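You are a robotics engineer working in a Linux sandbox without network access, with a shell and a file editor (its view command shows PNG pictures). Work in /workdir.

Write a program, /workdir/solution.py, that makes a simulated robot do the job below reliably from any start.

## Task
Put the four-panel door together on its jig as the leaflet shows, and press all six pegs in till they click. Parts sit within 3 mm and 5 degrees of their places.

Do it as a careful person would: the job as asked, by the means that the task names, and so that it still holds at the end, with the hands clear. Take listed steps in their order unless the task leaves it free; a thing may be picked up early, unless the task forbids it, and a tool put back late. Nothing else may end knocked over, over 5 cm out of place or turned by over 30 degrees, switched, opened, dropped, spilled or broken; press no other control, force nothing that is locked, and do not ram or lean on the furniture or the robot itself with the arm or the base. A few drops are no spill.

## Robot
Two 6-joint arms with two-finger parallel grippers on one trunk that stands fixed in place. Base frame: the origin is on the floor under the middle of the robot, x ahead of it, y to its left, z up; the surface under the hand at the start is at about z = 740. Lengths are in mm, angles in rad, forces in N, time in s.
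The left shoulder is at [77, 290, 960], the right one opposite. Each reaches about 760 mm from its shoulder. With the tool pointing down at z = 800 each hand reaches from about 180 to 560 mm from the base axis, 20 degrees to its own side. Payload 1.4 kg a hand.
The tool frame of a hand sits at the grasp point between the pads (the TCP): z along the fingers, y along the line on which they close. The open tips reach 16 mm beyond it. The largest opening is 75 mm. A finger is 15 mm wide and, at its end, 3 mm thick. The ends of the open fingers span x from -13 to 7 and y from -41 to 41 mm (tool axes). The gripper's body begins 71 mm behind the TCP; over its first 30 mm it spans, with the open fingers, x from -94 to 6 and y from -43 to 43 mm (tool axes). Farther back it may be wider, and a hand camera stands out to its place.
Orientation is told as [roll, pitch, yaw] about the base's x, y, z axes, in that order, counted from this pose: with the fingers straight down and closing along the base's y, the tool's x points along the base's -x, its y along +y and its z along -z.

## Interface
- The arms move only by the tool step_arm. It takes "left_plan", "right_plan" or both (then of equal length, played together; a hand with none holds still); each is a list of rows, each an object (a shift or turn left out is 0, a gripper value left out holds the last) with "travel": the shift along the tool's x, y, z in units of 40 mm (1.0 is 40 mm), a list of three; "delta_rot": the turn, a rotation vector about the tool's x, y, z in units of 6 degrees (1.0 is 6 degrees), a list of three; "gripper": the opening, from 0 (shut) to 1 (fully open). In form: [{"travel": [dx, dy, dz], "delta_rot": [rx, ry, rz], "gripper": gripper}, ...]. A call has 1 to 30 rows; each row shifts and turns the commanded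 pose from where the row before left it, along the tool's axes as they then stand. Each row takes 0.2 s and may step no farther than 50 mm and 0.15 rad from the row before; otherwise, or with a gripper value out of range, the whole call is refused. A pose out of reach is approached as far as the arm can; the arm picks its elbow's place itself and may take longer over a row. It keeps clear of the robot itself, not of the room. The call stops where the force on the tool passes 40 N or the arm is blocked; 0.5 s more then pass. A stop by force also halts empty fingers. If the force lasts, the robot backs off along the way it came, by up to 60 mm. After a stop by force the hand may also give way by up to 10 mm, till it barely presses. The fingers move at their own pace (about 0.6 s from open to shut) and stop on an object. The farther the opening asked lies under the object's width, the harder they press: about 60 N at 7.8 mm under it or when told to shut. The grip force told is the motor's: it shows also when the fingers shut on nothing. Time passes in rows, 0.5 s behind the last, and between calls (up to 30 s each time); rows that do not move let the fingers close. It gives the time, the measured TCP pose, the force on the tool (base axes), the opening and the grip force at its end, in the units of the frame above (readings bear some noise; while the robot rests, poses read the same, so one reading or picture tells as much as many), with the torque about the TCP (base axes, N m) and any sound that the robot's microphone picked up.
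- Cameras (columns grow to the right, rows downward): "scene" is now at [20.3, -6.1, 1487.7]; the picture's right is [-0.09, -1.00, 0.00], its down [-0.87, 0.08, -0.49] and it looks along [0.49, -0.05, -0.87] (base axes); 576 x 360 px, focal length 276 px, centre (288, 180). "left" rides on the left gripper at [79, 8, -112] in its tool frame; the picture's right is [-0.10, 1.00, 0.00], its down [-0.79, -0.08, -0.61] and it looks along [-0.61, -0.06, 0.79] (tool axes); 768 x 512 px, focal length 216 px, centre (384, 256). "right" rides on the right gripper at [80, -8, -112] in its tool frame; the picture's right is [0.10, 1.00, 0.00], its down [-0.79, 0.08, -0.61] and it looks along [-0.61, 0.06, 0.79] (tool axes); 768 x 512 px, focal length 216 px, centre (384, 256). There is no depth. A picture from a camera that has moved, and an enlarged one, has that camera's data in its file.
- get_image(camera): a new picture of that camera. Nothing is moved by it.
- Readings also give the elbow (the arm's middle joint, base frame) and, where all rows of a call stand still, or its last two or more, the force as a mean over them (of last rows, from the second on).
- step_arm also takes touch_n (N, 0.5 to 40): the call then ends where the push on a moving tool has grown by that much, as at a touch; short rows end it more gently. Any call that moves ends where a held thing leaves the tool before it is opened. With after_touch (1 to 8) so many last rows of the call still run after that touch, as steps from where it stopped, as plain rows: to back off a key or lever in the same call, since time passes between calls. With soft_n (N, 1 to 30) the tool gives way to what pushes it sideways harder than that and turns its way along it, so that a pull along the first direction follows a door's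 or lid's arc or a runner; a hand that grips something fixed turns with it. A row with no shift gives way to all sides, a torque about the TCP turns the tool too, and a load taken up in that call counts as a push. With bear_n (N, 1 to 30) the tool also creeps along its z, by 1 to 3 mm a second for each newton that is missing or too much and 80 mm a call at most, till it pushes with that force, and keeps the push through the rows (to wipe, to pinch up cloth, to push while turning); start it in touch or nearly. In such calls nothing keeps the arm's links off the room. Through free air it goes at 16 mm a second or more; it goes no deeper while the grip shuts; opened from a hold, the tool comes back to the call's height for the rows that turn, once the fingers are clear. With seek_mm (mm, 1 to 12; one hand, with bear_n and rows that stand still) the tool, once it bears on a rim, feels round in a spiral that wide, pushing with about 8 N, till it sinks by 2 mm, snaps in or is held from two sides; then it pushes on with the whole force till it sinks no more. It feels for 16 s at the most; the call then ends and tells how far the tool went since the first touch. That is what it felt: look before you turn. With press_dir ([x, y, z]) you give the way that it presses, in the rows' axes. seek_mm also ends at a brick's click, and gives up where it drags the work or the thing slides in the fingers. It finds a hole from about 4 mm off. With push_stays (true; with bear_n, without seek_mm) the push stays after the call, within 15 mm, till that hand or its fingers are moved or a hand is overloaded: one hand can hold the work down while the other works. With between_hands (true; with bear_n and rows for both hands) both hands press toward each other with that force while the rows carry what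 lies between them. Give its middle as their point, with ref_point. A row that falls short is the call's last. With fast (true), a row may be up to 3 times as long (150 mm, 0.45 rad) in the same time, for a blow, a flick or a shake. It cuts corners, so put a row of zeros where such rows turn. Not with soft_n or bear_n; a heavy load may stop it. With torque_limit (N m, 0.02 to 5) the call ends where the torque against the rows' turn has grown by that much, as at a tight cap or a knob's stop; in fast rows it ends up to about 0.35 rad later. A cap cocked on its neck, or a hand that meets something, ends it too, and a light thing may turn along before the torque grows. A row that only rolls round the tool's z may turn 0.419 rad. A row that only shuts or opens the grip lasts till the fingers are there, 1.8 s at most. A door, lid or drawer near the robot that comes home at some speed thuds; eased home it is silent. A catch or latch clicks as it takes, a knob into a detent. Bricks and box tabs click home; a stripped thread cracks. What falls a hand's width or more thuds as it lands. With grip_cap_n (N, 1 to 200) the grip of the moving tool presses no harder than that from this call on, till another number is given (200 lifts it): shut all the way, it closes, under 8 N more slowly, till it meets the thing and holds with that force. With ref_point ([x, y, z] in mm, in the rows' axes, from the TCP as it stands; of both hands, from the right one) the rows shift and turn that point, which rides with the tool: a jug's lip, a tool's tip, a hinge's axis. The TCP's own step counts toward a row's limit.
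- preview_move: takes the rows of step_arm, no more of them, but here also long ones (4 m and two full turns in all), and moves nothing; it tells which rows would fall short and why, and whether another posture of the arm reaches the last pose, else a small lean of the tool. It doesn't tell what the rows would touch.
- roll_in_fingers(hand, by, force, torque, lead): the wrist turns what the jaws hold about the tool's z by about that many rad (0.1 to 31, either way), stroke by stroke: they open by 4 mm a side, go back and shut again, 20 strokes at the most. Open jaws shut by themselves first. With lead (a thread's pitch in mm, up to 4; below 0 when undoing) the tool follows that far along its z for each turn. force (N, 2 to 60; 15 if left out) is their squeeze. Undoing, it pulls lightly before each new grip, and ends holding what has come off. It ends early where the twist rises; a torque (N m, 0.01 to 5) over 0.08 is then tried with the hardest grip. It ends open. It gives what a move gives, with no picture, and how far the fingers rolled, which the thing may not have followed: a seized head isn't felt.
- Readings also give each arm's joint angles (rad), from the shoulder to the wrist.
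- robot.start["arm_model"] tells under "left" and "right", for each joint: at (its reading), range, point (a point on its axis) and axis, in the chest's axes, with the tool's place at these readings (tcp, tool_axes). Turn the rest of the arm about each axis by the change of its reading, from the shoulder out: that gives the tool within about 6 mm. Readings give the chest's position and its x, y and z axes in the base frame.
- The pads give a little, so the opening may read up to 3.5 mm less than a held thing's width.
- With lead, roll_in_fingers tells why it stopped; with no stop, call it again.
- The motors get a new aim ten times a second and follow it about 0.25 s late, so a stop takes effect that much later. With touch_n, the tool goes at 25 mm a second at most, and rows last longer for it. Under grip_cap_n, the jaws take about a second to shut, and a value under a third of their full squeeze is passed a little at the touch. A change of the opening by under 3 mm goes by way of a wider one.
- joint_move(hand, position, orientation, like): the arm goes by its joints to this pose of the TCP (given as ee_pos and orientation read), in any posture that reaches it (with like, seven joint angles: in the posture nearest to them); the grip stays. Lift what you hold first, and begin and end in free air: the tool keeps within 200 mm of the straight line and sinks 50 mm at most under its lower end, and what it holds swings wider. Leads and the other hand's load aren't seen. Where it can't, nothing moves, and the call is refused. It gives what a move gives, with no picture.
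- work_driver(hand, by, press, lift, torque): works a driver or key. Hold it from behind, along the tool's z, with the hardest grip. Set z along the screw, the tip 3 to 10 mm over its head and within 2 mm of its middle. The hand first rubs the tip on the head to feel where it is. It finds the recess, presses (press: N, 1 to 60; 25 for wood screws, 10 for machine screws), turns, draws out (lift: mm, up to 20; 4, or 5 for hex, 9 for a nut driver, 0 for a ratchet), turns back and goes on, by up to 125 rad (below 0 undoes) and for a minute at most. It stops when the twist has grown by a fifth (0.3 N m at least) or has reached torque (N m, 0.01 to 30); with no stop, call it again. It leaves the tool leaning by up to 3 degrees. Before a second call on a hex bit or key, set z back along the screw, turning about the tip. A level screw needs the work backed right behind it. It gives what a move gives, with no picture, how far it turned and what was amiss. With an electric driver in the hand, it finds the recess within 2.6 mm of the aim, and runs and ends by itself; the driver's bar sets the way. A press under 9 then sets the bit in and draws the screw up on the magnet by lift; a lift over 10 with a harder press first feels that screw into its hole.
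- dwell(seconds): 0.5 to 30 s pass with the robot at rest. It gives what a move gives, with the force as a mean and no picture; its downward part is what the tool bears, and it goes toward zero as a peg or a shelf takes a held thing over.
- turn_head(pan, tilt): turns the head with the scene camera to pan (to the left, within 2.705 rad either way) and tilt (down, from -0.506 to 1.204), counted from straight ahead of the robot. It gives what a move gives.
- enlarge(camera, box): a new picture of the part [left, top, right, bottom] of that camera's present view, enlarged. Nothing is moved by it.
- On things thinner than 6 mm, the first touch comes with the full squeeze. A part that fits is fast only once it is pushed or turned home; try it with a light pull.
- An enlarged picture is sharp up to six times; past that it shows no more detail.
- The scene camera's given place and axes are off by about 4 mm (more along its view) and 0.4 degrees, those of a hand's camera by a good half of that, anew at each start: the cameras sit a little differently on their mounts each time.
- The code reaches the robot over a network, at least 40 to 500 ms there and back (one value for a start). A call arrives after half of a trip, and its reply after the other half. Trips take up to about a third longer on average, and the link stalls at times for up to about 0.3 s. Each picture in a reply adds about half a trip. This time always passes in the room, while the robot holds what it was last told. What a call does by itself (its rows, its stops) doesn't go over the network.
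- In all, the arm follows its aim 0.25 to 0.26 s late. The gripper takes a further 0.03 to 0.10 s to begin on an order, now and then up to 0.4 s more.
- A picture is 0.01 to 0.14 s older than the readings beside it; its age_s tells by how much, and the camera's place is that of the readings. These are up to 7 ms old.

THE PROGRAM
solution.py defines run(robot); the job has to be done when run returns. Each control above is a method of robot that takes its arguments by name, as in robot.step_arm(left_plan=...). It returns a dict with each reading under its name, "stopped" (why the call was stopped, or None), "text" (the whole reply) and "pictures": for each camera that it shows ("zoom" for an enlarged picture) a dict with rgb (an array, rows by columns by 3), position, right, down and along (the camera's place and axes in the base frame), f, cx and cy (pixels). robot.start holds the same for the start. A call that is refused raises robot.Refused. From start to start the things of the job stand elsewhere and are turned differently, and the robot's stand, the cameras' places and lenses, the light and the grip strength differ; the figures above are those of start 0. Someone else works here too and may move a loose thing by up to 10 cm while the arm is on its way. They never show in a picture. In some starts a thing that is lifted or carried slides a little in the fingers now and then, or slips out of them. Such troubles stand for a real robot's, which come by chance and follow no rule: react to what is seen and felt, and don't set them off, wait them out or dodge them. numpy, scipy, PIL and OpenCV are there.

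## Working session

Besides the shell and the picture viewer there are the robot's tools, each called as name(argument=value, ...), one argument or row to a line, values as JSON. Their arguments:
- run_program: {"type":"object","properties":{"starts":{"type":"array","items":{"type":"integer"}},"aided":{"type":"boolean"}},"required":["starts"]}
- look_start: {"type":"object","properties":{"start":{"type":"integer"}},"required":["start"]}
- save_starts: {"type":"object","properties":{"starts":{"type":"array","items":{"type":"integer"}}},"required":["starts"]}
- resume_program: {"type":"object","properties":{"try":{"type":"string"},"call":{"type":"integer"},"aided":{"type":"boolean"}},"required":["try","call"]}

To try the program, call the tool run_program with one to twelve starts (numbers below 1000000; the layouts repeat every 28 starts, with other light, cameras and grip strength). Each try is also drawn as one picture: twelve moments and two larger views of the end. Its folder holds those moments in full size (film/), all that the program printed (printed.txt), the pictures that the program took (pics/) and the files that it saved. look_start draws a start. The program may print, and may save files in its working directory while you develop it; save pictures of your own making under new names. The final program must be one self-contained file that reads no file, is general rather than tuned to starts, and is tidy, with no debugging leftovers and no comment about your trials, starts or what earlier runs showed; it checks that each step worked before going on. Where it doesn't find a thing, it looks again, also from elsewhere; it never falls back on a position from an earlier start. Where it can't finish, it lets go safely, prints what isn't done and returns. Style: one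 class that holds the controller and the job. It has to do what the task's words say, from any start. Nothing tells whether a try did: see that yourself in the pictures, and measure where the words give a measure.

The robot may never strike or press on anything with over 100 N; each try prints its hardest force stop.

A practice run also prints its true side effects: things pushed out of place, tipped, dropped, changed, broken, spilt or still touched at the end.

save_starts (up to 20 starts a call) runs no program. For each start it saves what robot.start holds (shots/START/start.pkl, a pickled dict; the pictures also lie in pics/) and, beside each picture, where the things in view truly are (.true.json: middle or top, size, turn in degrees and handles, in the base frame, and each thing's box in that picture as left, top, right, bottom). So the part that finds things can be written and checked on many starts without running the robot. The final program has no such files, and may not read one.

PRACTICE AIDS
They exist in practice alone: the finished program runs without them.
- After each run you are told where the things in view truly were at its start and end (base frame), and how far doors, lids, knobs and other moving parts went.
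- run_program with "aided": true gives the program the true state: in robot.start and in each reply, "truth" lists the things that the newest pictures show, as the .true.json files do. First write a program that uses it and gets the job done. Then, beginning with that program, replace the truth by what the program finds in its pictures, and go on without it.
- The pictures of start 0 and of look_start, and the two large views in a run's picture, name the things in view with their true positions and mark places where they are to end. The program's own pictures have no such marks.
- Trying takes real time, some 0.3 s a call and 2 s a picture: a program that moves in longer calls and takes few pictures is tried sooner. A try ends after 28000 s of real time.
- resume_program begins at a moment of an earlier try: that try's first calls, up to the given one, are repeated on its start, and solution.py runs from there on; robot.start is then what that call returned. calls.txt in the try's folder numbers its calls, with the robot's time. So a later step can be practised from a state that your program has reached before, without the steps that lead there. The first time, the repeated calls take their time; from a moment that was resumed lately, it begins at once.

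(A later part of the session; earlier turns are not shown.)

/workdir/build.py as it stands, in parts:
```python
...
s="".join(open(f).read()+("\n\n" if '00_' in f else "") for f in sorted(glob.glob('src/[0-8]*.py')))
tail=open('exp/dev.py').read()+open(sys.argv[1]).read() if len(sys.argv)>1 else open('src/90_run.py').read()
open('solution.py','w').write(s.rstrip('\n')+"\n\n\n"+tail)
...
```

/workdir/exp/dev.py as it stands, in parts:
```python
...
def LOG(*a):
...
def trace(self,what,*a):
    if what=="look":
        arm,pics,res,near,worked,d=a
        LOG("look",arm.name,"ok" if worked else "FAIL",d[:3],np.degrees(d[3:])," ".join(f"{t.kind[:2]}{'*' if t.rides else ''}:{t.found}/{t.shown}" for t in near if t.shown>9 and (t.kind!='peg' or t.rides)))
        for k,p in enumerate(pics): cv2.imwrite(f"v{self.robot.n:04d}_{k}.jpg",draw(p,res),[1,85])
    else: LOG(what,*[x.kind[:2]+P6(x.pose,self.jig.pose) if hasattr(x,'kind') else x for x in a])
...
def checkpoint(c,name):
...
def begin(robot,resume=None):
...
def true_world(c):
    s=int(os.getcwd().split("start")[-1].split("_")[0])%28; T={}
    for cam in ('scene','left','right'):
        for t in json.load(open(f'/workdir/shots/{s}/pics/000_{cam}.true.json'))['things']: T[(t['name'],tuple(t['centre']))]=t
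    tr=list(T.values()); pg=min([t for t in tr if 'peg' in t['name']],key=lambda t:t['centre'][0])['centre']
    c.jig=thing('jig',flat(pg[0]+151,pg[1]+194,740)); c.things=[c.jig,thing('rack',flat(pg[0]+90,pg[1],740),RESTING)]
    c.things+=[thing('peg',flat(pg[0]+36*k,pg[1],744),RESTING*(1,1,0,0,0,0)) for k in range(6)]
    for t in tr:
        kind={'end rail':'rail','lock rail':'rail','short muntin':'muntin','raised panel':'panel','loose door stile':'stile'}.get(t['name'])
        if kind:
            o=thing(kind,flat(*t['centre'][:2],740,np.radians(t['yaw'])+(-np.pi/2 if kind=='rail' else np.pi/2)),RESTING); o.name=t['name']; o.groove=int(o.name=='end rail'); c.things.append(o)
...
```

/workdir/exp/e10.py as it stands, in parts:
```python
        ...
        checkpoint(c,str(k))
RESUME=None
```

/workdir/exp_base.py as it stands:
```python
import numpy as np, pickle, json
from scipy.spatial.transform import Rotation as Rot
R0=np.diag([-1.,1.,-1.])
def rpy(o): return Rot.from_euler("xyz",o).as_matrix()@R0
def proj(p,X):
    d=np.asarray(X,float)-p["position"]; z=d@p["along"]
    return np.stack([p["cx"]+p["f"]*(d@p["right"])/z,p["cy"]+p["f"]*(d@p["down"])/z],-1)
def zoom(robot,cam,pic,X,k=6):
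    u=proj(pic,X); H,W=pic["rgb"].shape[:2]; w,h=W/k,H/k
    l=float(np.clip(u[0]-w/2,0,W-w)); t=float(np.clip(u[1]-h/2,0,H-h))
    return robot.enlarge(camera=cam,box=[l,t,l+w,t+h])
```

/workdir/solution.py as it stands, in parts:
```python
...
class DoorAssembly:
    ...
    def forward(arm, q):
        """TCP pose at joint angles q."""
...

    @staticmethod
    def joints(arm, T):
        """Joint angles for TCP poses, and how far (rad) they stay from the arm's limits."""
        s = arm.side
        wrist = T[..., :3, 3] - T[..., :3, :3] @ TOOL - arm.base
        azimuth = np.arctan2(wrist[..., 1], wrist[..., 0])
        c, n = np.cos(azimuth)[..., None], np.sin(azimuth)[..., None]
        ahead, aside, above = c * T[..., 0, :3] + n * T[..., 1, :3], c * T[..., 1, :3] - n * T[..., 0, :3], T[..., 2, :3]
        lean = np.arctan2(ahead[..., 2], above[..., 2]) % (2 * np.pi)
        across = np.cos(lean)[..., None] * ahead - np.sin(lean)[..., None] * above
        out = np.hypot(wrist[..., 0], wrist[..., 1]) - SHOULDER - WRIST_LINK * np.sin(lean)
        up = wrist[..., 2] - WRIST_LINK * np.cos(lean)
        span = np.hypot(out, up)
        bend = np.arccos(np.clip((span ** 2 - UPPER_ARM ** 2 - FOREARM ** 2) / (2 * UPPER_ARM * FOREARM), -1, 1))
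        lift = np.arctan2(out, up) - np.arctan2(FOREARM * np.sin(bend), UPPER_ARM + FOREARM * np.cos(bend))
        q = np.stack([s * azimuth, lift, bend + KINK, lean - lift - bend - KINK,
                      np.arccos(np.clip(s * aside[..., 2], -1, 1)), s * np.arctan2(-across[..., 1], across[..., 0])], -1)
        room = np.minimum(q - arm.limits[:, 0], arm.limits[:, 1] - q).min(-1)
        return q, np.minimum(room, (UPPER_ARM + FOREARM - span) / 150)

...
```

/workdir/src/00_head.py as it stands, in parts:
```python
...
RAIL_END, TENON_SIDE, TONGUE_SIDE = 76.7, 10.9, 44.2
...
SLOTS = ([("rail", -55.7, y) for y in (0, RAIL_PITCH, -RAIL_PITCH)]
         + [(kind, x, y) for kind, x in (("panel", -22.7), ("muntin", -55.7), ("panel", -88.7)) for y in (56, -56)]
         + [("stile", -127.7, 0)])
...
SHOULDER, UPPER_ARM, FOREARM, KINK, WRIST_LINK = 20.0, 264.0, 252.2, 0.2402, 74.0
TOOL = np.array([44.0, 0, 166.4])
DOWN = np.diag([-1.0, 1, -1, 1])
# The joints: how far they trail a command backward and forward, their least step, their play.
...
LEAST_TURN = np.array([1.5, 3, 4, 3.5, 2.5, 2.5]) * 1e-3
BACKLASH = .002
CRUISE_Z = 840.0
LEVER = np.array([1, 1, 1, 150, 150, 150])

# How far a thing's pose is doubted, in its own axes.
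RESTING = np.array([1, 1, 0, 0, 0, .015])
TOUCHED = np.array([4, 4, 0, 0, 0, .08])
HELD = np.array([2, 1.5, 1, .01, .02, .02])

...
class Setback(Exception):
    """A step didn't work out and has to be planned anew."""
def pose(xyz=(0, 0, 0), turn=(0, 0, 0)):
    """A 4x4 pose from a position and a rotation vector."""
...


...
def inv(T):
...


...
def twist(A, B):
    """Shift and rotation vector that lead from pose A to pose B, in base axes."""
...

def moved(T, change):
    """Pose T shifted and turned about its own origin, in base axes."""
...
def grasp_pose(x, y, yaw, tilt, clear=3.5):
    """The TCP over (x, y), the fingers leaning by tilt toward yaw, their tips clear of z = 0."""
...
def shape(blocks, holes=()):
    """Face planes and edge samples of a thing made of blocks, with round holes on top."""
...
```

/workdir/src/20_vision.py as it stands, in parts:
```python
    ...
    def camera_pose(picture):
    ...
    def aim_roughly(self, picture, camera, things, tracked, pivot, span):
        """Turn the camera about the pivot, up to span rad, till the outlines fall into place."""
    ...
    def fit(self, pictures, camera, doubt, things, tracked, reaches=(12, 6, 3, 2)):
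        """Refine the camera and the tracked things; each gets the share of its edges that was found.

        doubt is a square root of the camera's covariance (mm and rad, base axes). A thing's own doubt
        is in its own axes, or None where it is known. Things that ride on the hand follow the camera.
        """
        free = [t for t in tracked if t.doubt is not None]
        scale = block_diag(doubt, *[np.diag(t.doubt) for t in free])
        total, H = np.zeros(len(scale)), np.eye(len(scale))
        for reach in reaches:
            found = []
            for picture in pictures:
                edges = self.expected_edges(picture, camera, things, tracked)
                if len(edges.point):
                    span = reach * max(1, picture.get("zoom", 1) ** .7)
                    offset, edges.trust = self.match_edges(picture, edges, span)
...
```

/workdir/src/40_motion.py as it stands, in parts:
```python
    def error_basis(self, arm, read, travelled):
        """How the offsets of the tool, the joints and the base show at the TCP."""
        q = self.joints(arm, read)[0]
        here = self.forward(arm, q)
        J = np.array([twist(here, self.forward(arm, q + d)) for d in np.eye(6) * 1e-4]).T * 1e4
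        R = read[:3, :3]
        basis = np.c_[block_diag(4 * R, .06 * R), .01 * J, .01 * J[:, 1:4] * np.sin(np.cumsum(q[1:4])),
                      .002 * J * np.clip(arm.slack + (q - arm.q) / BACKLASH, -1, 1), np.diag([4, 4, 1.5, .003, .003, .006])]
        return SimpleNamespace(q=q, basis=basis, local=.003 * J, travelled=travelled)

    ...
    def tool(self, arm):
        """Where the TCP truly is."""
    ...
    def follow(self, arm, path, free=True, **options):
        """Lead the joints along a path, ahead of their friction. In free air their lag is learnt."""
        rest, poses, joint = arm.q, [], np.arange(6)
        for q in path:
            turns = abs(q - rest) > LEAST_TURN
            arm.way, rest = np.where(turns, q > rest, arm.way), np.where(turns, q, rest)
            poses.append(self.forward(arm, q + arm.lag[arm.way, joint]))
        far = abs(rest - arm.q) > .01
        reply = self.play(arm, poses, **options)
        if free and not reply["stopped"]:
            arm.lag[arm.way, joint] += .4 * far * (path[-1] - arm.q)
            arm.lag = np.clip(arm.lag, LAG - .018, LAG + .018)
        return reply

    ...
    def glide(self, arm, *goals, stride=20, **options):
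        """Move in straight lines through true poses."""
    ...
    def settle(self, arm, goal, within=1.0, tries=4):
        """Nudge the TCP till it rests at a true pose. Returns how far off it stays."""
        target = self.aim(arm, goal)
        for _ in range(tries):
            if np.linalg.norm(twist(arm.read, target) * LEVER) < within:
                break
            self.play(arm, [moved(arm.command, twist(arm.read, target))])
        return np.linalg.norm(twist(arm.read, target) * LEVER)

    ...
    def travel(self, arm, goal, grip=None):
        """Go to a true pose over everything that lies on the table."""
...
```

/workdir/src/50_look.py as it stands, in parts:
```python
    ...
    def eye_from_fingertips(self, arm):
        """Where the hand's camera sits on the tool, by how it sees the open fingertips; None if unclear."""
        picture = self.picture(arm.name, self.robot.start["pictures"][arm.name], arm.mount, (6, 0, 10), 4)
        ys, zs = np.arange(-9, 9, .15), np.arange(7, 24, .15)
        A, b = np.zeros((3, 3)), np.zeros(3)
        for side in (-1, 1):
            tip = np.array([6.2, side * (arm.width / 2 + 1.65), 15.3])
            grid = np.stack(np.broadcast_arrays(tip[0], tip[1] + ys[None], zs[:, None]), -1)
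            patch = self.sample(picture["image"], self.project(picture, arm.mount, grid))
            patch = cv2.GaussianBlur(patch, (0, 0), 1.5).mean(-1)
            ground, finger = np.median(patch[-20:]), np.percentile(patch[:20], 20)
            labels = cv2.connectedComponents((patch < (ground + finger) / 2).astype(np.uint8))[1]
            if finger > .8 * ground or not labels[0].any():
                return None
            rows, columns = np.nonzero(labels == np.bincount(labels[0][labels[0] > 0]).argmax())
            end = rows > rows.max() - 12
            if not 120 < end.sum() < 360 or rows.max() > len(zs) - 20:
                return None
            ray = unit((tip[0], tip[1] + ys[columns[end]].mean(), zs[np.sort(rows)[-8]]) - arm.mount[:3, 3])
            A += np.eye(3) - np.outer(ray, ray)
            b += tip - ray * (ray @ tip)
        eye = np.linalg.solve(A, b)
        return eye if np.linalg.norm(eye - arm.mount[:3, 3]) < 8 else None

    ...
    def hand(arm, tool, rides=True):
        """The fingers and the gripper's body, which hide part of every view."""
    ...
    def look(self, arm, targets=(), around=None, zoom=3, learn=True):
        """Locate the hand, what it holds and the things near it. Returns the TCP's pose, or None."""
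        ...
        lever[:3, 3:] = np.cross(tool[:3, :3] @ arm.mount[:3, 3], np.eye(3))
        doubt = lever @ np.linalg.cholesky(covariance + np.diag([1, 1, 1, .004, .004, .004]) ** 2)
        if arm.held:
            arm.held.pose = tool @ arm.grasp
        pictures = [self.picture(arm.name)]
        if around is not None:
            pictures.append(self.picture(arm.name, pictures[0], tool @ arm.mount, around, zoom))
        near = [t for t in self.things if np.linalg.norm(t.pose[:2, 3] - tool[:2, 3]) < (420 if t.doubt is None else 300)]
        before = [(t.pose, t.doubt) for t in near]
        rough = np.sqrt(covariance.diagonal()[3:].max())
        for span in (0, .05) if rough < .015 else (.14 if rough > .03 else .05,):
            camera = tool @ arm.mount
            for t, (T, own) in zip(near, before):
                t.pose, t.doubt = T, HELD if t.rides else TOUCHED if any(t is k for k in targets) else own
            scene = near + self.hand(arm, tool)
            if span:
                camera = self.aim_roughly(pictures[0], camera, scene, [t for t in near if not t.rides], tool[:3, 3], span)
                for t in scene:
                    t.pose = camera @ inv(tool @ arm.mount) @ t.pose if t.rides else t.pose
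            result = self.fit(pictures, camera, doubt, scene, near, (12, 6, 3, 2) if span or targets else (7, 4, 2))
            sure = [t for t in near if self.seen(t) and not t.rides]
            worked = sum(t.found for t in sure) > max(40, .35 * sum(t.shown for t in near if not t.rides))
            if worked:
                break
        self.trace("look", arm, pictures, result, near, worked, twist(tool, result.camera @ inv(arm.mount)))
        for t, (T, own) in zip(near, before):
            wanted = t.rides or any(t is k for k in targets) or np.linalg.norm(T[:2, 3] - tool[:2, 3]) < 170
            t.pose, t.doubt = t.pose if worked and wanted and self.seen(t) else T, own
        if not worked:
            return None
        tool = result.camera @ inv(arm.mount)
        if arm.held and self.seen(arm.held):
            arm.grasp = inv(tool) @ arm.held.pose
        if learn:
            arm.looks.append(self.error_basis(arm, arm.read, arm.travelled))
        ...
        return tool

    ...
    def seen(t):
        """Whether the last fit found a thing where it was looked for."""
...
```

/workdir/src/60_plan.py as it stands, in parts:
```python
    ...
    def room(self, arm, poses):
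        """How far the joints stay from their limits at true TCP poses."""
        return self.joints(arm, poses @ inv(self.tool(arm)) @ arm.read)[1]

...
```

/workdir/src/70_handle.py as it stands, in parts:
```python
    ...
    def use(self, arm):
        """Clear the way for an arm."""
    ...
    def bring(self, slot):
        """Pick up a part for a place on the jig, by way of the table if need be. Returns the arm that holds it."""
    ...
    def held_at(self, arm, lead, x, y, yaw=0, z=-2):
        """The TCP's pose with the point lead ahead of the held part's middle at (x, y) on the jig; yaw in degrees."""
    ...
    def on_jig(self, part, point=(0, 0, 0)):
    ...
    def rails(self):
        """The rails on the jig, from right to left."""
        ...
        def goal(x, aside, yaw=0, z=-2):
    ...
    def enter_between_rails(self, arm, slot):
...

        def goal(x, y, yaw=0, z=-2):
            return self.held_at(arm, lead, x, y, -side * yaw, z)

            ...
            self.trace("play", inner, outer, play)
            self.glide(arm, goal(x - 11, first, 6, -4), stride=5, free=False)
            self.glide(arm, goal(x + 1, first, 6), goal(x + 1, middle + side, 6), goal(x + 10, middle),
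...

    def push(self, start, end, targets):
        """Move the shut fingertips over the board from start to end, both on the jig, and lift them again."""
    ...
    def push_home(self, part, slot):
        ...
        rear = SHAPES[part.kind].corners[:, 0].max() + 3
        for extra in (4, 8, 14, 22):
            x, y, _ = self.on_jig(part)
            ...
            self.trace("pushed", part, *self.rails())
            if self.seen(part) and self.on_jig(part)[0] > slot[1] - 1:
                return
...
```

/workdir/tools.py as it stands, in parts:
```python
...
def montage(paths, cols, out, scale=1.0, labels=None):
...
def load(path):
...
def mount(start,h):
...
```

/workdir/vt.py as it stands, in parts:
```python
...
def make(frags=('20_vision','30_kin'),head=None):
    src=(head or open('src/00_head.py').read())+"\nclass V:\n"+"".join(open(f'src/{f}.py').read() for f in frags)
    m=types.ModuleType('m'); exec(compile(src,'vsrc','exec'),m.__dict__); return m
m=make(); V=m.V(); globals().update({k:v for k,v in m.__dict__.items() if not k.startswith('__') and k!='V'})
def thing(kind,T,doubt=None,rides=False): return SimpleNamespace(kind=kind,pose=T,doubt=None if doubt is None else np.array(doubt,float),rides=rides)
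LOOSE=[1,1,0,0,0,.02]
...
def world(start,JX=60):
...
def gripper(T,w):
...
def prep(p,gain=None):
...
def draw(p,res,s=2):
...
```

```bash
cd /workdir
python3 - <<'E'
def sub(f,*pairs):
    s=open(f).read()
    for a,b in pairs:
        assert a in s,(f,a)
        s=s.replace(a,b)
    open(f,'w').write(s)
open('/workdir/ed.py','w').write('''def sub(f,*pairs):
    f='/workdir/'+f; s=open(f).read()
    for a,b in pairs:
        assert a in s,(f,a)
        s=s.replace(a,b)
    open(f,'w').write(s)
''')
from ed import sub
sub('src/00_head.py',('''DOWN = np''','''# The robot's stand (front, side, top), and balls round the hand (middle and radius) that keep clear of it.
STAND = np.array([135, 417, 893])
BALLS = np.array([(-43, 26, -123, 78), (-43, -26, -123, 78), (66, 0, -165, 42), (-35, 0, -43, 80)])
DOWN = np'''))
sub('src/30_kin.py',('''        return q, np.minimum(room, (UPPER_ARM + FOREARM - span) / 150)''',
'''        balls = np.einsum("...ij,mj->...mi", T[..., :3, :3], BALLS[:, :3]) + T[..., None, :3, 3]
        balls[..., 1] = abs(balls[..., 1])
        stand = (np.linalg.norm(np.maximum(balls - STAND, 0), axis=-1) - BALLS[:, 3]).min(-1) - 6
        return q, np.minimum(room, np.minimum(UPPER_ARM + FOREARM - span, stand) / 150)'''))
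sub('src/40_motion.py',('''        if free and not reply["stopped"]:
''','''        miss = np.linalg.norm(twist(arm.read, self.forward(arm, path[-1])) * LEVER)
        if reply["stopped"] or miss > (20 if free else 45):
            arm.command = arm.read.copy()
            raise Setback("the %s arm was held up" % arm.name)
        if free:
'''),('''            if np.linalg.norm(twist(arm.read, target) * LEVER) < within:
''','''            if not within < np.linalg.norm(twist(arm.read, target) * LEVER) < 10:
'''))
sub('src/50_look.py',("ys, zs = np.arange(-9, 9, .15), np.arange(7, 24, .15)","ys, zs = np.arange(-11, 11, .15), np.arange(2, 30, .15)"),
("np.percentile(patch[:20], 20)","np.percentile(patch[:20], 8)"),("< 8 else None","< 10 else None"))
sub('src/70_handle.py',("def goal(x, y, yaw=0, z=-2):\n            return self.held_at(arm, lead","def goal(x, y, yaw=0, z=0):\n            return self.held_at(arm, lead"),
("goal(x - 11, first, 6, -4)","goal(x - 11, first, 6, -1.5)"),("for extra in (4, 8, 14, 22):","for extra in (8, 14, 22):"),("slot[1] - 1:","slot[1] - 2:"))
sub('exp/dev.py',("        for k,p in enumerate(pics):","        if DUMP: pickle.dump(([{k:v for k,v in p.items() if k!='image'} for p in pics],self.gains[arm.name],res.camera,near,arm.mount,arm.width),open(f'l{self.robot.n:04d}.pkl','wb'))\n        for k,p in enumerate(pics):"),("C=None","C=None; DUMP=False"))
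sub('exp/e10.py',("RESUME=None","RESUME=None; DUMP=True"))
E
python3 build.py exp/e10.py; df -h /workdir | tail -1
```

```text
/dev/vda        252G  2.3G   79G   3% /
```

run_program(
  starts=[12,16,22],
)

```text
start 12: the program crashed; ended at 326 s after 176 calls; force stops 0; side effects: none; picture: runs/022_start12/film.png
truly, at the start (base frame, mm): end rail middle [492.0, 270.0, 749.0], turned -92.0 degrees; lock rail middle [502.0, 482.0, 749.0], turned 94.0 degrees; end rail middle [491.0, 355.0, 749.0], turned -90.0 degrees; short muntin middle [243.0, -201.0, 749.0], turned 41.0 degrees; raised panel middle [438.0, -296.0, 749.0], turned -59.0 degrees; raised panel middle [595.0, -308.0, 749.0], turned -145.0 degrees; short muntin middle [321.0, -362.0, 749.0], turned -145.0 degrees; raised panel middle [445.0, -398.0, 749.0], turned 5.0 degrees; raised panel middle [589.0, -473.0, 749.0], turned -27.0 degrees; loose door stile middle [496.0, 210.0, 749.0], turned 180.0 degrees; walnut peg middle [406.0, -194.0, 761.0], turned -90.0 degrees; walnut peg middle [442.0, -194.0, 761.0], turned -90.0 degrees; walnut peg middle [478.0, -194.0, 761.0], turned -90.0 degrees; walnut peg middle [514.0, -194.0, 761.0], turned -90.0 degrees; walnut peg middle [550.0, -194.0, 761.0], turned -90.0 degrees; walnut peg middle [586.0, -194.0, 761.0], turned -90.0 degrees
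truly, at the end (base frame, mm): end rail middle [500.0, 114.0, 758.0], turned -92.0 degrees; lock rail middle [500.0, 0.0, 758.0], turned 90.0 degrees; end rail middle [500.0, -112.0, 758.0], turned 90.0 degrees; short muntin middle [211.0, -247.0, 749.0], turned 39.0 degrees; raised panel middle [534.0, 57.0, 758.0], turned 90.0 degrees; raised panel middle [595.0, -308.0, 749.0], turned -145.0 degrees; short muntin middle [501.0, 57.0, 758.0], turned -90.0 degrees; raised panel middle [534.0, -55.0, 758.0], turned 90.0 degrees; raised panel middle [589.0, -473.0, 749.0], turned -27.0 degrees; loose door stile middle [496.0, 210.0, 749.0], turned 180.0 degrees; walnut peg middle [406.0, -194.0, 761.0], turned -90.0 degrees; walnut peg middle [442.0, -194.0, 761.0], turned -90.0 degrees; walnut peg middle [478.0, -194.0, 761.0], turned -90.0 degrees; walnut peg middle [514.0, -194.0, 761.0], turned -90.0 degrees; door jig middle [497.0, 0.0, 756.0], turned -90.0 degrees
Traceback (most recent call last):
  File "solution.py", line 1088, in run
    a=c.bring(slot); part=a.held
  File "solution.py", line 896, in bring
    self.pick(arm, part, route.grasp)
    ~~~~~~~~~^^^^^^^^^^^^^^^^^^^^^^^^
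  File "solution.py", line 859, in pick
    self.sight(arm, part)
    ~~~~~~~~~~^^^^^^^^^^^
  File "solution.py", line 849, in sight
    raise Setback("the %s isn't where it was" % part.kind)
<run_path>.Setback: the muntin isn't where it was

start 16: the program crashed; ended at 48 s after 18 calls; force stops 0; side effects: none; picture: runs/022_start16/film.png
truly, at the start (base frame, mm): end rail middle [521.0, 273.0, 749.0], turned -90.0 degrees; lock rail middle [420.0, 438.0, 749.0], turned 100.0 degrees; end rail middle [482.0, 327.0, 749.0], turned -89.0 degrees; short muntin middle [257.0, -123.0, 749.0], turned -161.0 degrees; raised panel middle [257.0, -315.0, 749.0], turned -85.0 degrees; raised panel middle [597.0, -366.0, 749.0], turned -131.0 degrees; short muntin middle [678.0, -104.0, 749.0], turned 15.0 degrees; raised panel middle [419.0, -380.0, 749.0], turned -80.0 degrees; raised panel middle [566.0, -505.0, 749.0], turned 17.0 degrees; loose door stile middle [523.0, 202.0, 749.0], turned 176.0 degrees; walnut peg middle [406.0, -194.0, 761.0], turned -90.0 degrees; walnut peg middle [442.0, -194.0, 761.0], turned -90.0 degrees; walnut peg middle [478.0, -194.0, 761.0], turned -90.0 degrees; walnut peg middle [514.0, -194.0, 761.0], turned -90.0 degrees; walnut peg middle [550.0, -194.0, 761.0], turned -90.0 degrees; door jig middle [497.0, 0.0, 756.0], turned -90.0 degrees
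truly, at the end (base frame, mm): end rail middle [521.0, 273.0, 749.0], turned -90.0 degrees; lock rail middle [420.0, 438.0, 749.0], turned 100.0 degrees; end rail middle [482.0, 327.0, 749.0], turned -89.0 degrees; short muntin middle [257.0, -123.0, 749.0], turned -161.0 degrees; raised panel middle [257.0, -315.0, 749.0], turned -85.0 degrees; raised panel middle [597.0, -366.0, 749.0], turned -131.0 degrees; short muntin middle [678.0, -104.0, 749.0], turned 15.0 degrees; raised panel middle [419.0, -380.0, 749.0], turned -80.0 degrees; raised panel middle [566.0, -505.0, 749.0], turned 17.0 degrees; loose door stile middle [523.0, 202.0, 749.0], turned 176.0 degrees; walnut peg middle [406.0, -194.0, 761.0], turned -90.0 degrees; walnut peg middle [442.0, -194.0, 761.0], turned -90.0 degrees; walnut peg middle [478.0, -194.0, 761.0], turned -90.0 degrees; right pull-out support middle [599.0, 712.0, 686.0], slid to 0.0 (shut 0.0, open 260.0); door leaflet middle [781.0, 255.0, 873.0], turned -91.0 degrees; door jig middle [497.0, 0.0, 756.0], turned -90.0 degrees
truly, parts that move: right pull-out support slides from 0 (shut) to 260 (open) mm: 0 at the start, 0 to 0 on the way, 0 at the end
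Traceback (most recent call last):
  File "solution.py", line 1088, in run
    a=c.bring(slot); part=a.held
  File "solution.py", line 896, in bring
    self.pick(arm, part, route.grasp)
    ~~~~~~~~~^^^^^^^^^^^^^^^^^^^^^^^^
  File "solution.py", line 857, in pick
    self.sight(arm, part)
    ~~~~~~~~~~^^^^^^^^^^^
  File "solution.py", line 849, in sight
    raise Setback("the %s isn't where it was" % part.kind)
<run_path>.Setback: the rail isn't where it was

start 22: the program ran to its end; ended at 549 s after 237 calls; force stops 0; side effects: none; picture: runs/022_start22/film.png
truly, at the start (base frame, mm): end rail middle [535.0, 273.0, 749.0], turned 88.0 degrees; lock rail middle [502.0, 481.0, 749.0], turned 62.0 degrees; end rail middle [444.0, 364.0, 749.0], turned -86.0 degrees; short muntin middle [295.0, -58.0, 749.0], turned -30.0 degrees; raised panel middle [326.0, -279.0, 749.0], turned 10.0 degrees; raised panel middle [581.0, -527.0, 749.0], turned 102.0 degrees; short muntin middle [591.0, -282.0, 749.0], turned -67.0 degrees; raised panel middle [444.0, -329.0, 749.0], turned 156.0 degrees; raised panel middle [569.0, -401.0, 749.0], turned -2.0 degrees; loose door stile middle [476.0, 204.0, 749.0], turned -174.0 degrees; walnut peg middle [406.0, -194.0, 761.0], turned -90.0 degrees; walnut peg middle [442.0, -194.0, 761.0], turned -90.0 degrees; walnut peg middle [478.0, -194.0, 761.0], turned -90.0 degrees; walnut peg middle [514.0, -194.0, 761.0], turned -90.0 degrees; walnut peg middle [550.0, -194.0, 761.0], turned -90.0 degrees; door jig middle [497.0, 0.0, 756.0], turned -90.0 degrees
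truly, at the end (base frame, mm): end rail middle [500.0, -112.0, 758.0], turned 90.0 degrees; lock rail middle [500.0, 2.0, 758.0], turned 88.0 degrees; end rail middle [500.0, 115.0, 758.0], turned -93.0 degrees; short muntin middle [501.0, 58.0, 758.0], turned -90.0 degrees; raised panel middle [534.0, -56.0, 758.0], turned 90.0 degrees; raised panel middle [469.0, -55.0, 758.0], turned -90.0 degrees; short muntin middle [501.0, -56.0, 758.0], turned 90.0 degrees; raised panel middle [534.0, 57.0, 758.0], turned -90.0 degrees; raised panel middle [469.0, 60.0, 758.0], turned 90.0 degrees; loose door stile middle [476.0, 204.0, 749.0], turned -174.0 degrees; walnut peg middle [442.0, -194.0, 761.0], turned -90.0 degrees; walnut peg middle [478.0, -194.0, 761.0], turned -90.0 degrees; walnut peg middle [514.0, -194.0, 761.0], turned -90.0 degrees; walnut peg middle [550.0, -194.0, 761.0], turned -90.0 degrees; walnut peg middle [586.0, -194.0, 761.0], turned -90.0 degrees; door jig middle [497.0, 0.0, 756.0], turned -90.0 degrees
```

```bash
cd /workdir && cat runs/022_start16/log.txt | cut -c1-200; grep "play\|entered\|pushed\|FAIL" runs/022_start22/log.txt | cut -c1-170; python3 - <<'E'
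from tools import *
f=sorted(glob.glob('runs/022_start16/v*.jpg'))[-1:]+sorted(glob.glob('runs/022_start22/v*.jpg'))[-1:]
montage(f,2,'tmp/m.png',1,[x[-11:-6] for x in f])
E
```

```text
[4] eyes 1 [[-0.7  0.9  1.1]
 [-0.6  0.8  1.1]]
[9] eyes 1 [[ 0.1 -0.7  0.3]
 [ 0.1 -0.7  0.3]]
[12] look left ok [ 4.2 13.5 -6.9] [ 4.3  3.6 -0.4] ji:419/447 ra:90/93 ra:123/150 ra:130/155 st:142/146
[15] look right ok [ 1.2 -2.3 -1.9] [-0.   0.9 -1.4] ji:480/498 ra:91/91 mu:74/75 pa:32/49
[15] ===== ('rail', -55.7, 0)
[15] route ('rail', -55.7, 0) 2.333333333333333 left [420. 438.] [-8.   0.  20.7] [ 0.3  0.  -1. ] False
[18] look left ok [  4.  -13.4  -0.8] [-3.6  1.1 -0.9] ra:113/145 ra:39/150 ra:96/121 st:173/194
[97] play [-132.1   -0.4    8. ] [-131.8  113.7    8. ] 3.8870237831994103
[100] entered pa(-112.2 58.3 9.3 | 0.2 -0.2 -0.1) ra(-56.5 -113.5 8.0 | 0.0 0.0 0.4) ra(-56.1 0.1 8.0 | 0.0 0.0 -0.2) ra(-56.7 114.4 8.0 | 0.0 0.0 -1.8)
[108] pushed pa(-22.5 58.1 8.0 | 0.0 0.0 0.2) ra(-56.5 -113.5 8.0 | 0.0 0.0 0.4) ra(-56.2 0.3 8.0 | 0.0 0.0 -0.2) ra(-57.1 115.3 8.0 | 0.0 0.0 -1.0)
[122] play [-132.6    0.9    8. ] [-132.7 -113.5    8. ] 4.205202994638569
[125] entered pa(-110.6 -55.5 9.1 | 0.1 -0.3 -0.3) ra(-56.3 -112.1 8.0 | 0.0 0.0 -0.2) ra(-56.2 0.6 8.0 | 0.0 0.0 -0.5) ra(-56.0 120.3 8.0 | 0.0 0.0 -5.7)
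[133] pushed pa(-22.4 -56.0 8.0 | 0.0 0.0 0.2) ra(-56.3 -112.2 8.0 | 0.0 0.0 -0.1) ra(-56.5 1.7 8.0 | 0.0 0.0 -0.2) ra(-56.0 120.3 8.0 | 0.0 0.0 -5.7)
[145] play [-132.5   -1.2    8. ] [-132.3  128.     8. ] 18.97207716422473
[149] entered mu(-90.0 61.9 8.8 | 0.4 0.4 0.1) ra(-53.8 -116.2 8.0 | 0.0 0.0 1.3) ra(-55.6 -1.2 8.0 | 0.0 0.0 0.5) ra(-56.0 120.3 8.0 | 0.0 0.0 -5.7)
[157] pushed mu(-54.5 57.3 8.0 | 0.0 0.0 0.2) ra(-53.9 -115.7 8.0 | 0.0 0.0 1.5) ra(-56.1 -1.4 8.0 | 0.0 0.0 0.4) ra(-57.0 116.3 8.0 | 0.0 0.0 -3.5)
[173] play [-133.4    0.3    8. ] [-133.1 -113.2    8. ] 3.3152993435520415
[176] entered mu(-87.4 -57.2 8.2 | -0.2 0.1 -0.5) ra(-56.9 -112.6 8.0 | 0.0 0.0 -0.2) ra(-56.2 1.2 8.0 | 0.0 0.0 0.0) ra(-57.8 116.5 8.0 | 0.0 0.0 -2.1)
[184] pushed mu(-54.3 -55.0 8.0 | 0.0 0.0 -0.1) ra(-56.1 -112.1 8.0 | 0.0 0.0 -0.3) ra(-56.4 2.2 8.0 | 0.0 0.0 -0.9) ra(-57.8 116.5 8.0 | 0.0 0.0 -2.1)
[198] play [-132.5    1.9    8. ] [-134.4  119.3    8. ] 7.23965022295296
[201] entered pa(-111.6 61.1 9.6 | -0.2 0.3 -0.3) ra(-56.1 -112.1 8.0 | 0.0 0.0 -0.3) ra(-56.3 0.1 8.0 | 0.0 0.0 0.6) ra(-57.2 117.3 8.0 | 0.0 0.0 -3.0)
[209] pushed pa(-87.9 60.7 8.0 | 0.0 0.0 0.2) ra(-56.1 -112.1 8.0 | 0.0 0.0 -0.3) ra(-56.2 -0.1 8.0 | 0.0 0.0 0.6) ra(-54.7 117.1 8.0 | 0.0 0.0 -3.1)
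[225] play [-133.    -0.4    8. ] [-133.  -113.1    8. ] 2.5774132387698216
[229] entered pa(-113.9 -54.0 8.6 | -0.2 0.5 0.2) ra(-56.6 -113.0 8.0 | 0.0 0.0 0.1) ra(-57.7 2.0 8.0 | 0.0 0.0 -1.5) ra(-54.7 117.1 8.0 | 0.0 0.0 -3.1)
[237] pushed pa(-87.6 -54.1 8.0 | 0.0 0.0 0.1) ra(-56.0 -112.1 8.0 | 0.0 0.0 -0.3) ra(-56.3 3.1 8.0 | 0.0 0.0 -2.2) ra(-54.7 117.1 8.0 | 0.0 0.0 -3.1)
```

View /workdir/tmp/m.png

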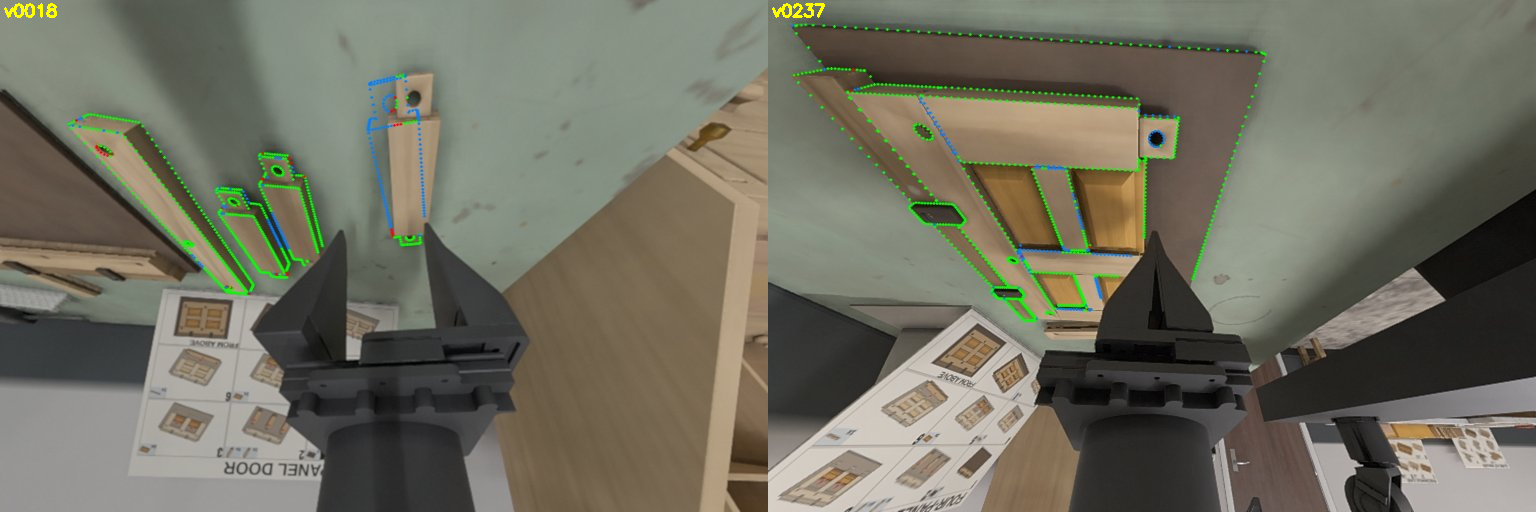

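```bash
cd /workdir && cat > t15.py <<'E'
from vt import *
np.set_printoptions(precision=1,suppress=True,linewidth=200)
pics,gain,cam,near,M,w=pickle.load(open('runs/022_start16/l0018.pkl','rb'))
p=prep(pics[0],gain); tool=cam@inv(M); pred=moved(tool,-np.r_[4,-13.4,-.8,np.radians([-3.6,1.1,-.9])])
read=V.camera_pose(p)@inv(mount(16,'left')); print('pred-read',twist(read,pred)*[1,1,1,57,57,57])
ims=[]
for start in (pred,read):
    W=[t for t in world(16) if np.linalg.norm(t.pose[:2,3]-tool[:2,3])<300]
    sc=W+gripper(start,w); c=start@M
    r=V.fit([p],c,np.eye(6)*1e-6,sc,W,(1,)); ims.append(draw(p,r,1))
    c=V.aim_roughly(p,c,sc,W,start[:3,3],.1); sc=W+gripper(c@inv(M),w)
    r=V.fit([p],c,np.diag([8,8,8,.03,.03,.03]),sc,W,(12,8,6,3,2)); ims.append(draw(p,r,1)); print(twist(read,r.camera@inv(M))*[1,1,1,57,57,57],[(t.found,t.shown) for t in W])
montage(ims,2,'tmp/m.png',.8)
E
python3 t15.py; tail -3 runs/022_start16/joints.txt | cut -c1-120
```

```text
pred-read [-1.2  9.7 -5.6  2.9  4.1 -0.8]
[-0.4 -7.7 -6.7 -0.5  5.1 -0.4] [(114, 145), (142, 148), (98, 121), (173, 194)]
[-0.2 -7.6 -6.6 -0.5  5.1 -0.4] [(115, 145), (143, 148), (98, 121), (172, 194)]
14 1 0 0.5274 0.5598 1.60761 0.6155 1.77528 0.49628 0.52512 0.54429 1.61205 0.63179 1.76646 0.48966 -0.4 -0.7 0.5 0.02 0
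16 1 0 -0.91118 0.01136 1.71932 1.41168 1.54819 -0.9374 -0.90876 0.01648 1.72004 1.40153 1.56098 -0.93276 0.4 0.7 -0.1 -
17 -1 0 -0.381 0.39885 1.98653 0.41944 1.43296 -0.15926 -0.37789 0.38597 1.97883 0.43018 1.4377 -0.15732 -0.9 -0.4 0.6 -
```

View /workdir/tmp/m.png

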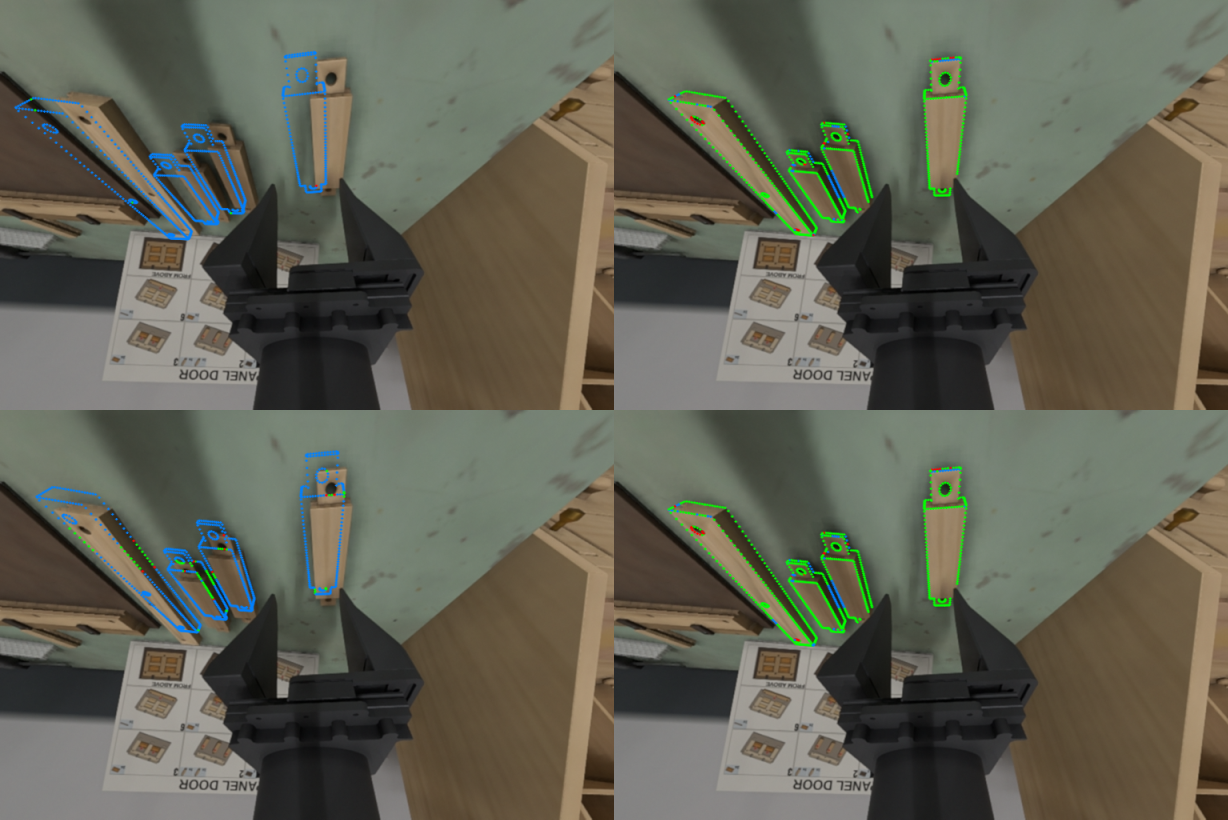

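```bash
cd /workdir && cat > t16.py <<'E'
from vt import *
np.set_printoptions(precision=1,suppress=True,linewidth=220)
for f in ['runs/020_start6/cp_4.pkl','runs/022_start12/cp_5.pkl','runs/022_start22/cp_8.pkl']:
    n,start,st=pickle.load(open(f,'rb'))
    for h,a in st['arms'].items():
        L=a.looks
        if len(L)<6: continue
        sc=np.r_[[4]*3,[60]*3,[10]*6,[10]*3,[2]*6,4,4,1.5,3,3,6]
        boost=np.r_[np.ones(6),[1,3,3,6,6,6],[3,3,3],np.ones(6)*2,np.ones(6)]
        B=np.vstack([l.basis for l in L])*boost; e=np.concatenate([l.error for l in L]); w=np.tile([1,1,1,300,300,300],len(L))
        x=np.linalg.solve((B*w[:,None]**2).T@B+np.eye(B.shape[1]),B.T@(e*w**2))
        r=(e-B@x).reshape(-1,6)*[1,1,1,57,57,57]; v=x*sc*boost
        print(f[5:16],h,len(L),'tool',v[:6],'joint',v[6:12],'sag',v[12:15],'play',v[15:21],'base',v[21:],'\n   rms',r.std(0)*10)
E
python3 t16.py
```

```text
020_start6/ left 19 tool [-0.  -0.6 -0.9 -3.2 -3.3  8.1] joint [ -1.  -27.1  12.7 -58.2 -19.4  -2.1] sag [22.6 14.8 17. ] play [-1.6 -0.7  0.1 -0.5 -1.1 -0.4] base [-5.1  3.4  1.1  1.2 -6.1  0.9] 
   rms [ 6.6  6.7 11.9  0.9  1.2  1.2]
020_start6/ right 15 tool [  0.5   0.3  -1.2 -11.6   4.7   5. ] joint [ -6.7   0.1  -3.2  16.1 -11.2   8.1] sag [7.6 5.  8.3] play [-1.6 -0.  -0.3  0.  -1.6 -0.9] base [ 5.8 -0.6 -0.5  1.2 -4.4 -3.1] 
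   rms [5.2 4.  7.  1.3 0.8 0.9]
022_start12 left 18 tool [ -0.5  -0.4  -0.8  -0.3  -0.  -13.4] joint [ 4.5 -4.8  3.3 12.6 10.2 17.2] sag [ 9.7  3.2 10.5] play [-2.5 -0.6 -0.5 -0.1 -1.3 -1.1] base [ 6.1  1.4 -0.2 -0.6 -4.4 -0.3] 
   rms [4.1 3.5 5.4 0.6 0.7 0.9]
022_start12 right 28 tool [-0.2  0.5 -1.8 -0.4  0.6 21.9] joint [ 0.2 -0.8  4.3 34.   4.3 27.3] sag [5.1 7.2 1.7] play [-2.2  0.2  0.7  0.6 -1.3 -0.4] base [ 12.   -0.9  -0.2   2.6 -18.4   0.7] 
   rms [5.4 5.8 8.1 1.2 1.2 1.3]
022_start22 left 26 tool [ -0.    0.2  -1.8  -1.4  -2.8 -15.8] joint [  4.7  -4.1  -4.  -14.1   1.5  13.4] sag [10.7 10.   2.2] play [-1.3  0.2  0.1 -0.4 -1.  -1.4] base [-0.4  1.6  0.2  0.3 -6.6 -0.2] 
   rms [4.9 3.8 8.  0.8 0.8 1.2]
022_start22 right 36 tool [-0.8  0.3 -1.9 -6.2  9.6  5.5] joint [ -9.8  -8.1  10.3 -16.8 -29.4   8.3] sag [6.4 4.8 0.7] play [-2.  -1.1  0.1  0.3 -1.6 -0.5] base [ -0.2  -2.9  -1.    0.7 -10.7  -4.5] 
   rms [ 5.3  5.  14.8  1.3  1.1  0.8]
```

```bash
cd /workdir
python3 - <<'E'
from ed import sub
sub('src/00_head.py',("BACKLASH = .002\n","BACKLASH = .002\nJOINT_OFFSET = np.array([.012, .02, .02, .05, .04, .04])\n"),
("HELD = np","SWINGS = np.diag([1.5, .5, 0, 0, 0, .025])\nSWINGS[1, 5] = -62 * SWINGS[5, 5]\nHELD = np"),
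("RESTING = np.array([1, 1, 0, 0, 0, .015])","RESTING = np.diag([1, 1, 0, 0, 0, .015])"),
("TOUCHED = np.array([4, 4, 0, 0, 0, .08])","TOUCHED = np.diag([4, 4, 0, 0, 0, .08])"),
("HELD = np.array([2, 1.5, 1, .01, .02, .02])","HELD = np.diag([2, 1.5, 1, .01, .02, .02])"),
("# How far a thing's pose is doubted, in its own axes.","# How far a thing's pose is doubted, in its own axes. A rail on the jig swings about its tenon."))
sub('src/20_vision.py',("*[np.diag(t.doubt) for t in free]","*[t.doubt for t in free]"))
sub('vt.py',("np.array(doubt,float),rides","(np.diag(np.array(doubt,float)) if np.ndim(doubt)==1 else doubt),rides"))
sub('src/30_kin.py',("def joints(arm, T):","def joints(arm, T, offset=0):"),("room = np.minimum(q - arm.limits[:, 0], arm.limits[:, 1] - q).min(-1)","room = np.minimum(q - offset - arm.limits[:, 0], arm.limits[:, 1] - q + offset).min(-1)"))
sub('src/60_plan.py',("self.joints(arm, poses @ inv(self.tool(arm)) @ arm.read)[1]","self.joints(arm, poses, self.joints(arm, self.tool(arm))[0] - arm.q)[1]"))
sub('src/40_motion.py',("block_diag(4 * R, .06 * R), .01 * J, .01 * J[:, 1:4]","block_diag(1.5 * R, .01 * R), JOINT_OFFSET * J, .015 * J[:, 1:4]"),("np.diag([4, 4, 1.5, .003, .003, .006])","np.diag([6, 6, 1.5, .003, .006, .006])"))
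s=open('src/50_look.py').read()
a=s.index("        before = [(t.pose, t.doubt) for t in near]"); b=s.index("        if not worked:\n            return None")
s=s[:a]+'''        before = [(t.pose, t.doubt) for t in near]
        rough = np.sqrt(covariance.diagonal()[3:].max())
        for span in (0, .05) if rough < .015 else (.14 if rough > .03 else .05,):
            camera = tool @ arm.mount
            for t, (T, own) in zip(near, before):
                t.pose, t.doubt = T, HELD if t.rides else own if not any(t is k for k in targets) else (
                    SWINGS if t.kind == "rail" and t.placed else TOUCHED)
            scene = near + self.hand(arm, tool)
            if span:
                camera = self.aim_roughly(pictures[0], camera, scene, [t for t in near if not t.rides], tool[:3, 3], span)
                for t in scene:
                    t.pose = camera @ inv(tool @ arm.mount) @ t.pose if t.rides else t.pose
            result = self.fit(pictures, camera, doubt * (2 if span else 1), scene, near,
                              (12, 8, 5, 3, 2) if span else (12, 6, 3, 2) if targets else (7, 4, 2))
            sure = [t for t in near if self.seen(t) and not t.rides]
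            worked = sum(t.found for t in sure) > max(40, .35 * sum(t.shown for t in near if not t.rides))
            if worked and all(self.seen(t) or t.shown < 20 for t in targets):
                break
        self.trace("look", arm, pictures, result, near, worked, twist(tool, result.camera @ inv(arm.mount)))
        for t, (T, own) in zip(near, before):
            wanted = t.rides or any(t is k for k in targets)
            wanted |= not t.placed and np.linalg.norm(T[:2, 3] - tool[:2, 3]) < 170
            t.pose, t.doubt = t.pose if worked and wanted and self.seen(t) else T, own
'''+s[b:]
open('src/50_look.py','w').write(s)
E
cat > exp/e12.py <<'E'
def fix_old(c):
    r=np.r_[[1.5/4]*3,[1/6]*3,JOINT_OFFSET/.01,[1.5]*3,np.ones(6),1.5,1.5,1,1,2,1]
    for a in c.arms.values():
        for l in a.looks: l.basis=l.basis*r
    for t in c.things:
        if t.doubt is not None: t.doubt=np.diag(t.doubt)
def survey_door(c,a,x=-95,z=70):
    c.use(a); c.travel(a,c.jig.pose@grasp_pose(x,0,0,.2,z),grip=75); c.look(a,c.rails())
    LOG("tips",[c.on_jig(r,(-RAIL_END,0,0))[:2] for r in c.rails()],"front",[c.on_jig(r,(65,0,0))[:2] for r in c.rails()])
def run(robot):
    c,res=begin(robot,"/workdir/runs/022_start22/cp_8.pkl"); fix_old(c)
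    L,R=c.arms["left"],c.arms["right"]; rails=c.rails()
    survey_door(c,R); survey_door(c,L); survey_door(c,L,-60,100); survey_door(c,L,-130,50)
    for s in (1,-1):
        y=c.on_jig(rails[1+s],(-42,0,0))[1]
        c.push(np.array([-98.,y+s*28]),np.array([-98.,s*(110.5+16.85+3.3-2)]),[rails[1+s]])
        survey_door(c,L if s>0 else R)
    checkpoint(c,"9")
    a=c.bring(SLOTS[9]); 
    c.travel(a,c.held_at(a,17,-142,0,0,25)); c.look(a,rails)
    c.glide(a,c.held_at(a,17,-140,0,0,0),stride=5); c.look(a,rails); c.trace("stile",a.held,*rails)
    checkpoint(c,"10")
DUMP=True
E
sed -i 's/RESTING\*(1,1,0,0,0,0)/RESTING*(1,1,0,0,0,0)/' exp/dev.py; python3 build.py exp/e12.py
```

```text
(no output)
```

resume_program(
  try="022_start22",
  call=237,
)

```text
start 22: the program crashed; ended at 604 s after 24 calls; force stops 0; side effects: none; picture: runs/023_start22/film.png
truly, at the start (base frame, mm): end rail middle [535.0, 273.0, 749.0], turned 88.0 degrees; lock rail middle [502.0, 481.0, 749.0], turned 62.0 degrees; end rail middle [444.0, 364.0, 749.0], turned -86.0 degrees; short muntin middle [295.0, -58.0, 749.0], turned -30.0 degrees; raised panel middle [326.0, -279.0, 749.0], turned 10.0 degrees; raised panel middle [581.0, -527.0, 749.0], turned 102.0 degrees; short muntin middle [591.0, -282.0, 749.0], turned -67.0 degrees; raised panel middle [444.0, -329.0, 749.0], turned 156.0 degrees; raised panel middle [569.0, -401.0, 749.0], turned -2.0 degrees; loose door stile middle [476.0, 204.0, 749.0], turned -174.0 degrees; walnut peg middle [406.0, -194.0, 761.0], turned -90.0 degrees; walnut peg middle [442.0, -194.0, 761.0], turned -90.0 degrees; walnut peg middle [478.0, -194.0, 761.0], turned -90.0 degrees; walnut peg middle [514.0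, -194.0, 761.0], turned -90.0 degrees; walnut peg middle [550.0, -194.0, 761.0], turned -90.0 degrees; door jig middle [497.0, 0.0, 756.0], turned -90.0 degrees
truly, at the end (base frame, mm): end rail middle [500.0, -111.0, 758.0], turned 89.0 degrees; lock rail middle [500.0, 0.0, 758.0], turned 90.0 degrees; end rail middle [500.0, 112.0, 758.0], turned -90.0 degrees; short muntin middle [501.0, 56.0, 758.0], turned -90.0 degrees; raised panel middle [534.0, -56.0, 758.0], turned 90.0 degrees; raised panel middle [468.0, -55.0, 758.0], turned -90.0 degrees; short muntin middle [501.0, -56.0, 758.0], turned 90.0 degrees; raised panel middle [534.0, 56.0, 758.0], turned -90.0 degrees; raised panel middle [469.0, 56.0, 758.0], turned 90.0 degrees; loose door stile middle [476.0, 204.0, 749.0], turned -174.0 degrees; walnut peg middle [406.0, -194.0, 761.0], turned -90.0 degrees; walnut peg middle [442.0, -194.0, 761.0], turned -90.0 degrees; walnut peg middle [478.0, -194.0, 761.0], turned -90.0 degrees; walnut peg middle [514.0, -194.0, 761.0], turned -90.0 degrees; walnut peg middle [550.0, -194.0, 761.0], turned -90.0 degrees; walnut peg middle [586.0, -194.0, 761.0], turned -90.0 degrees
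truly, parts that move: right pull-out support slides from 0 (shut) to 260 (open) mm: 0 at the start, 0 to 0 on the way, 0 at the end
Traceback (most recent call last):
  File "solution.py", line 1102, in run
    a=c.bring(SLOTS[9]);
  File "solution.py", line 900, in bring
    raise Setback("no %s is within reach" % slot[0])
<run_path>.Setback: no stile is within reach
```

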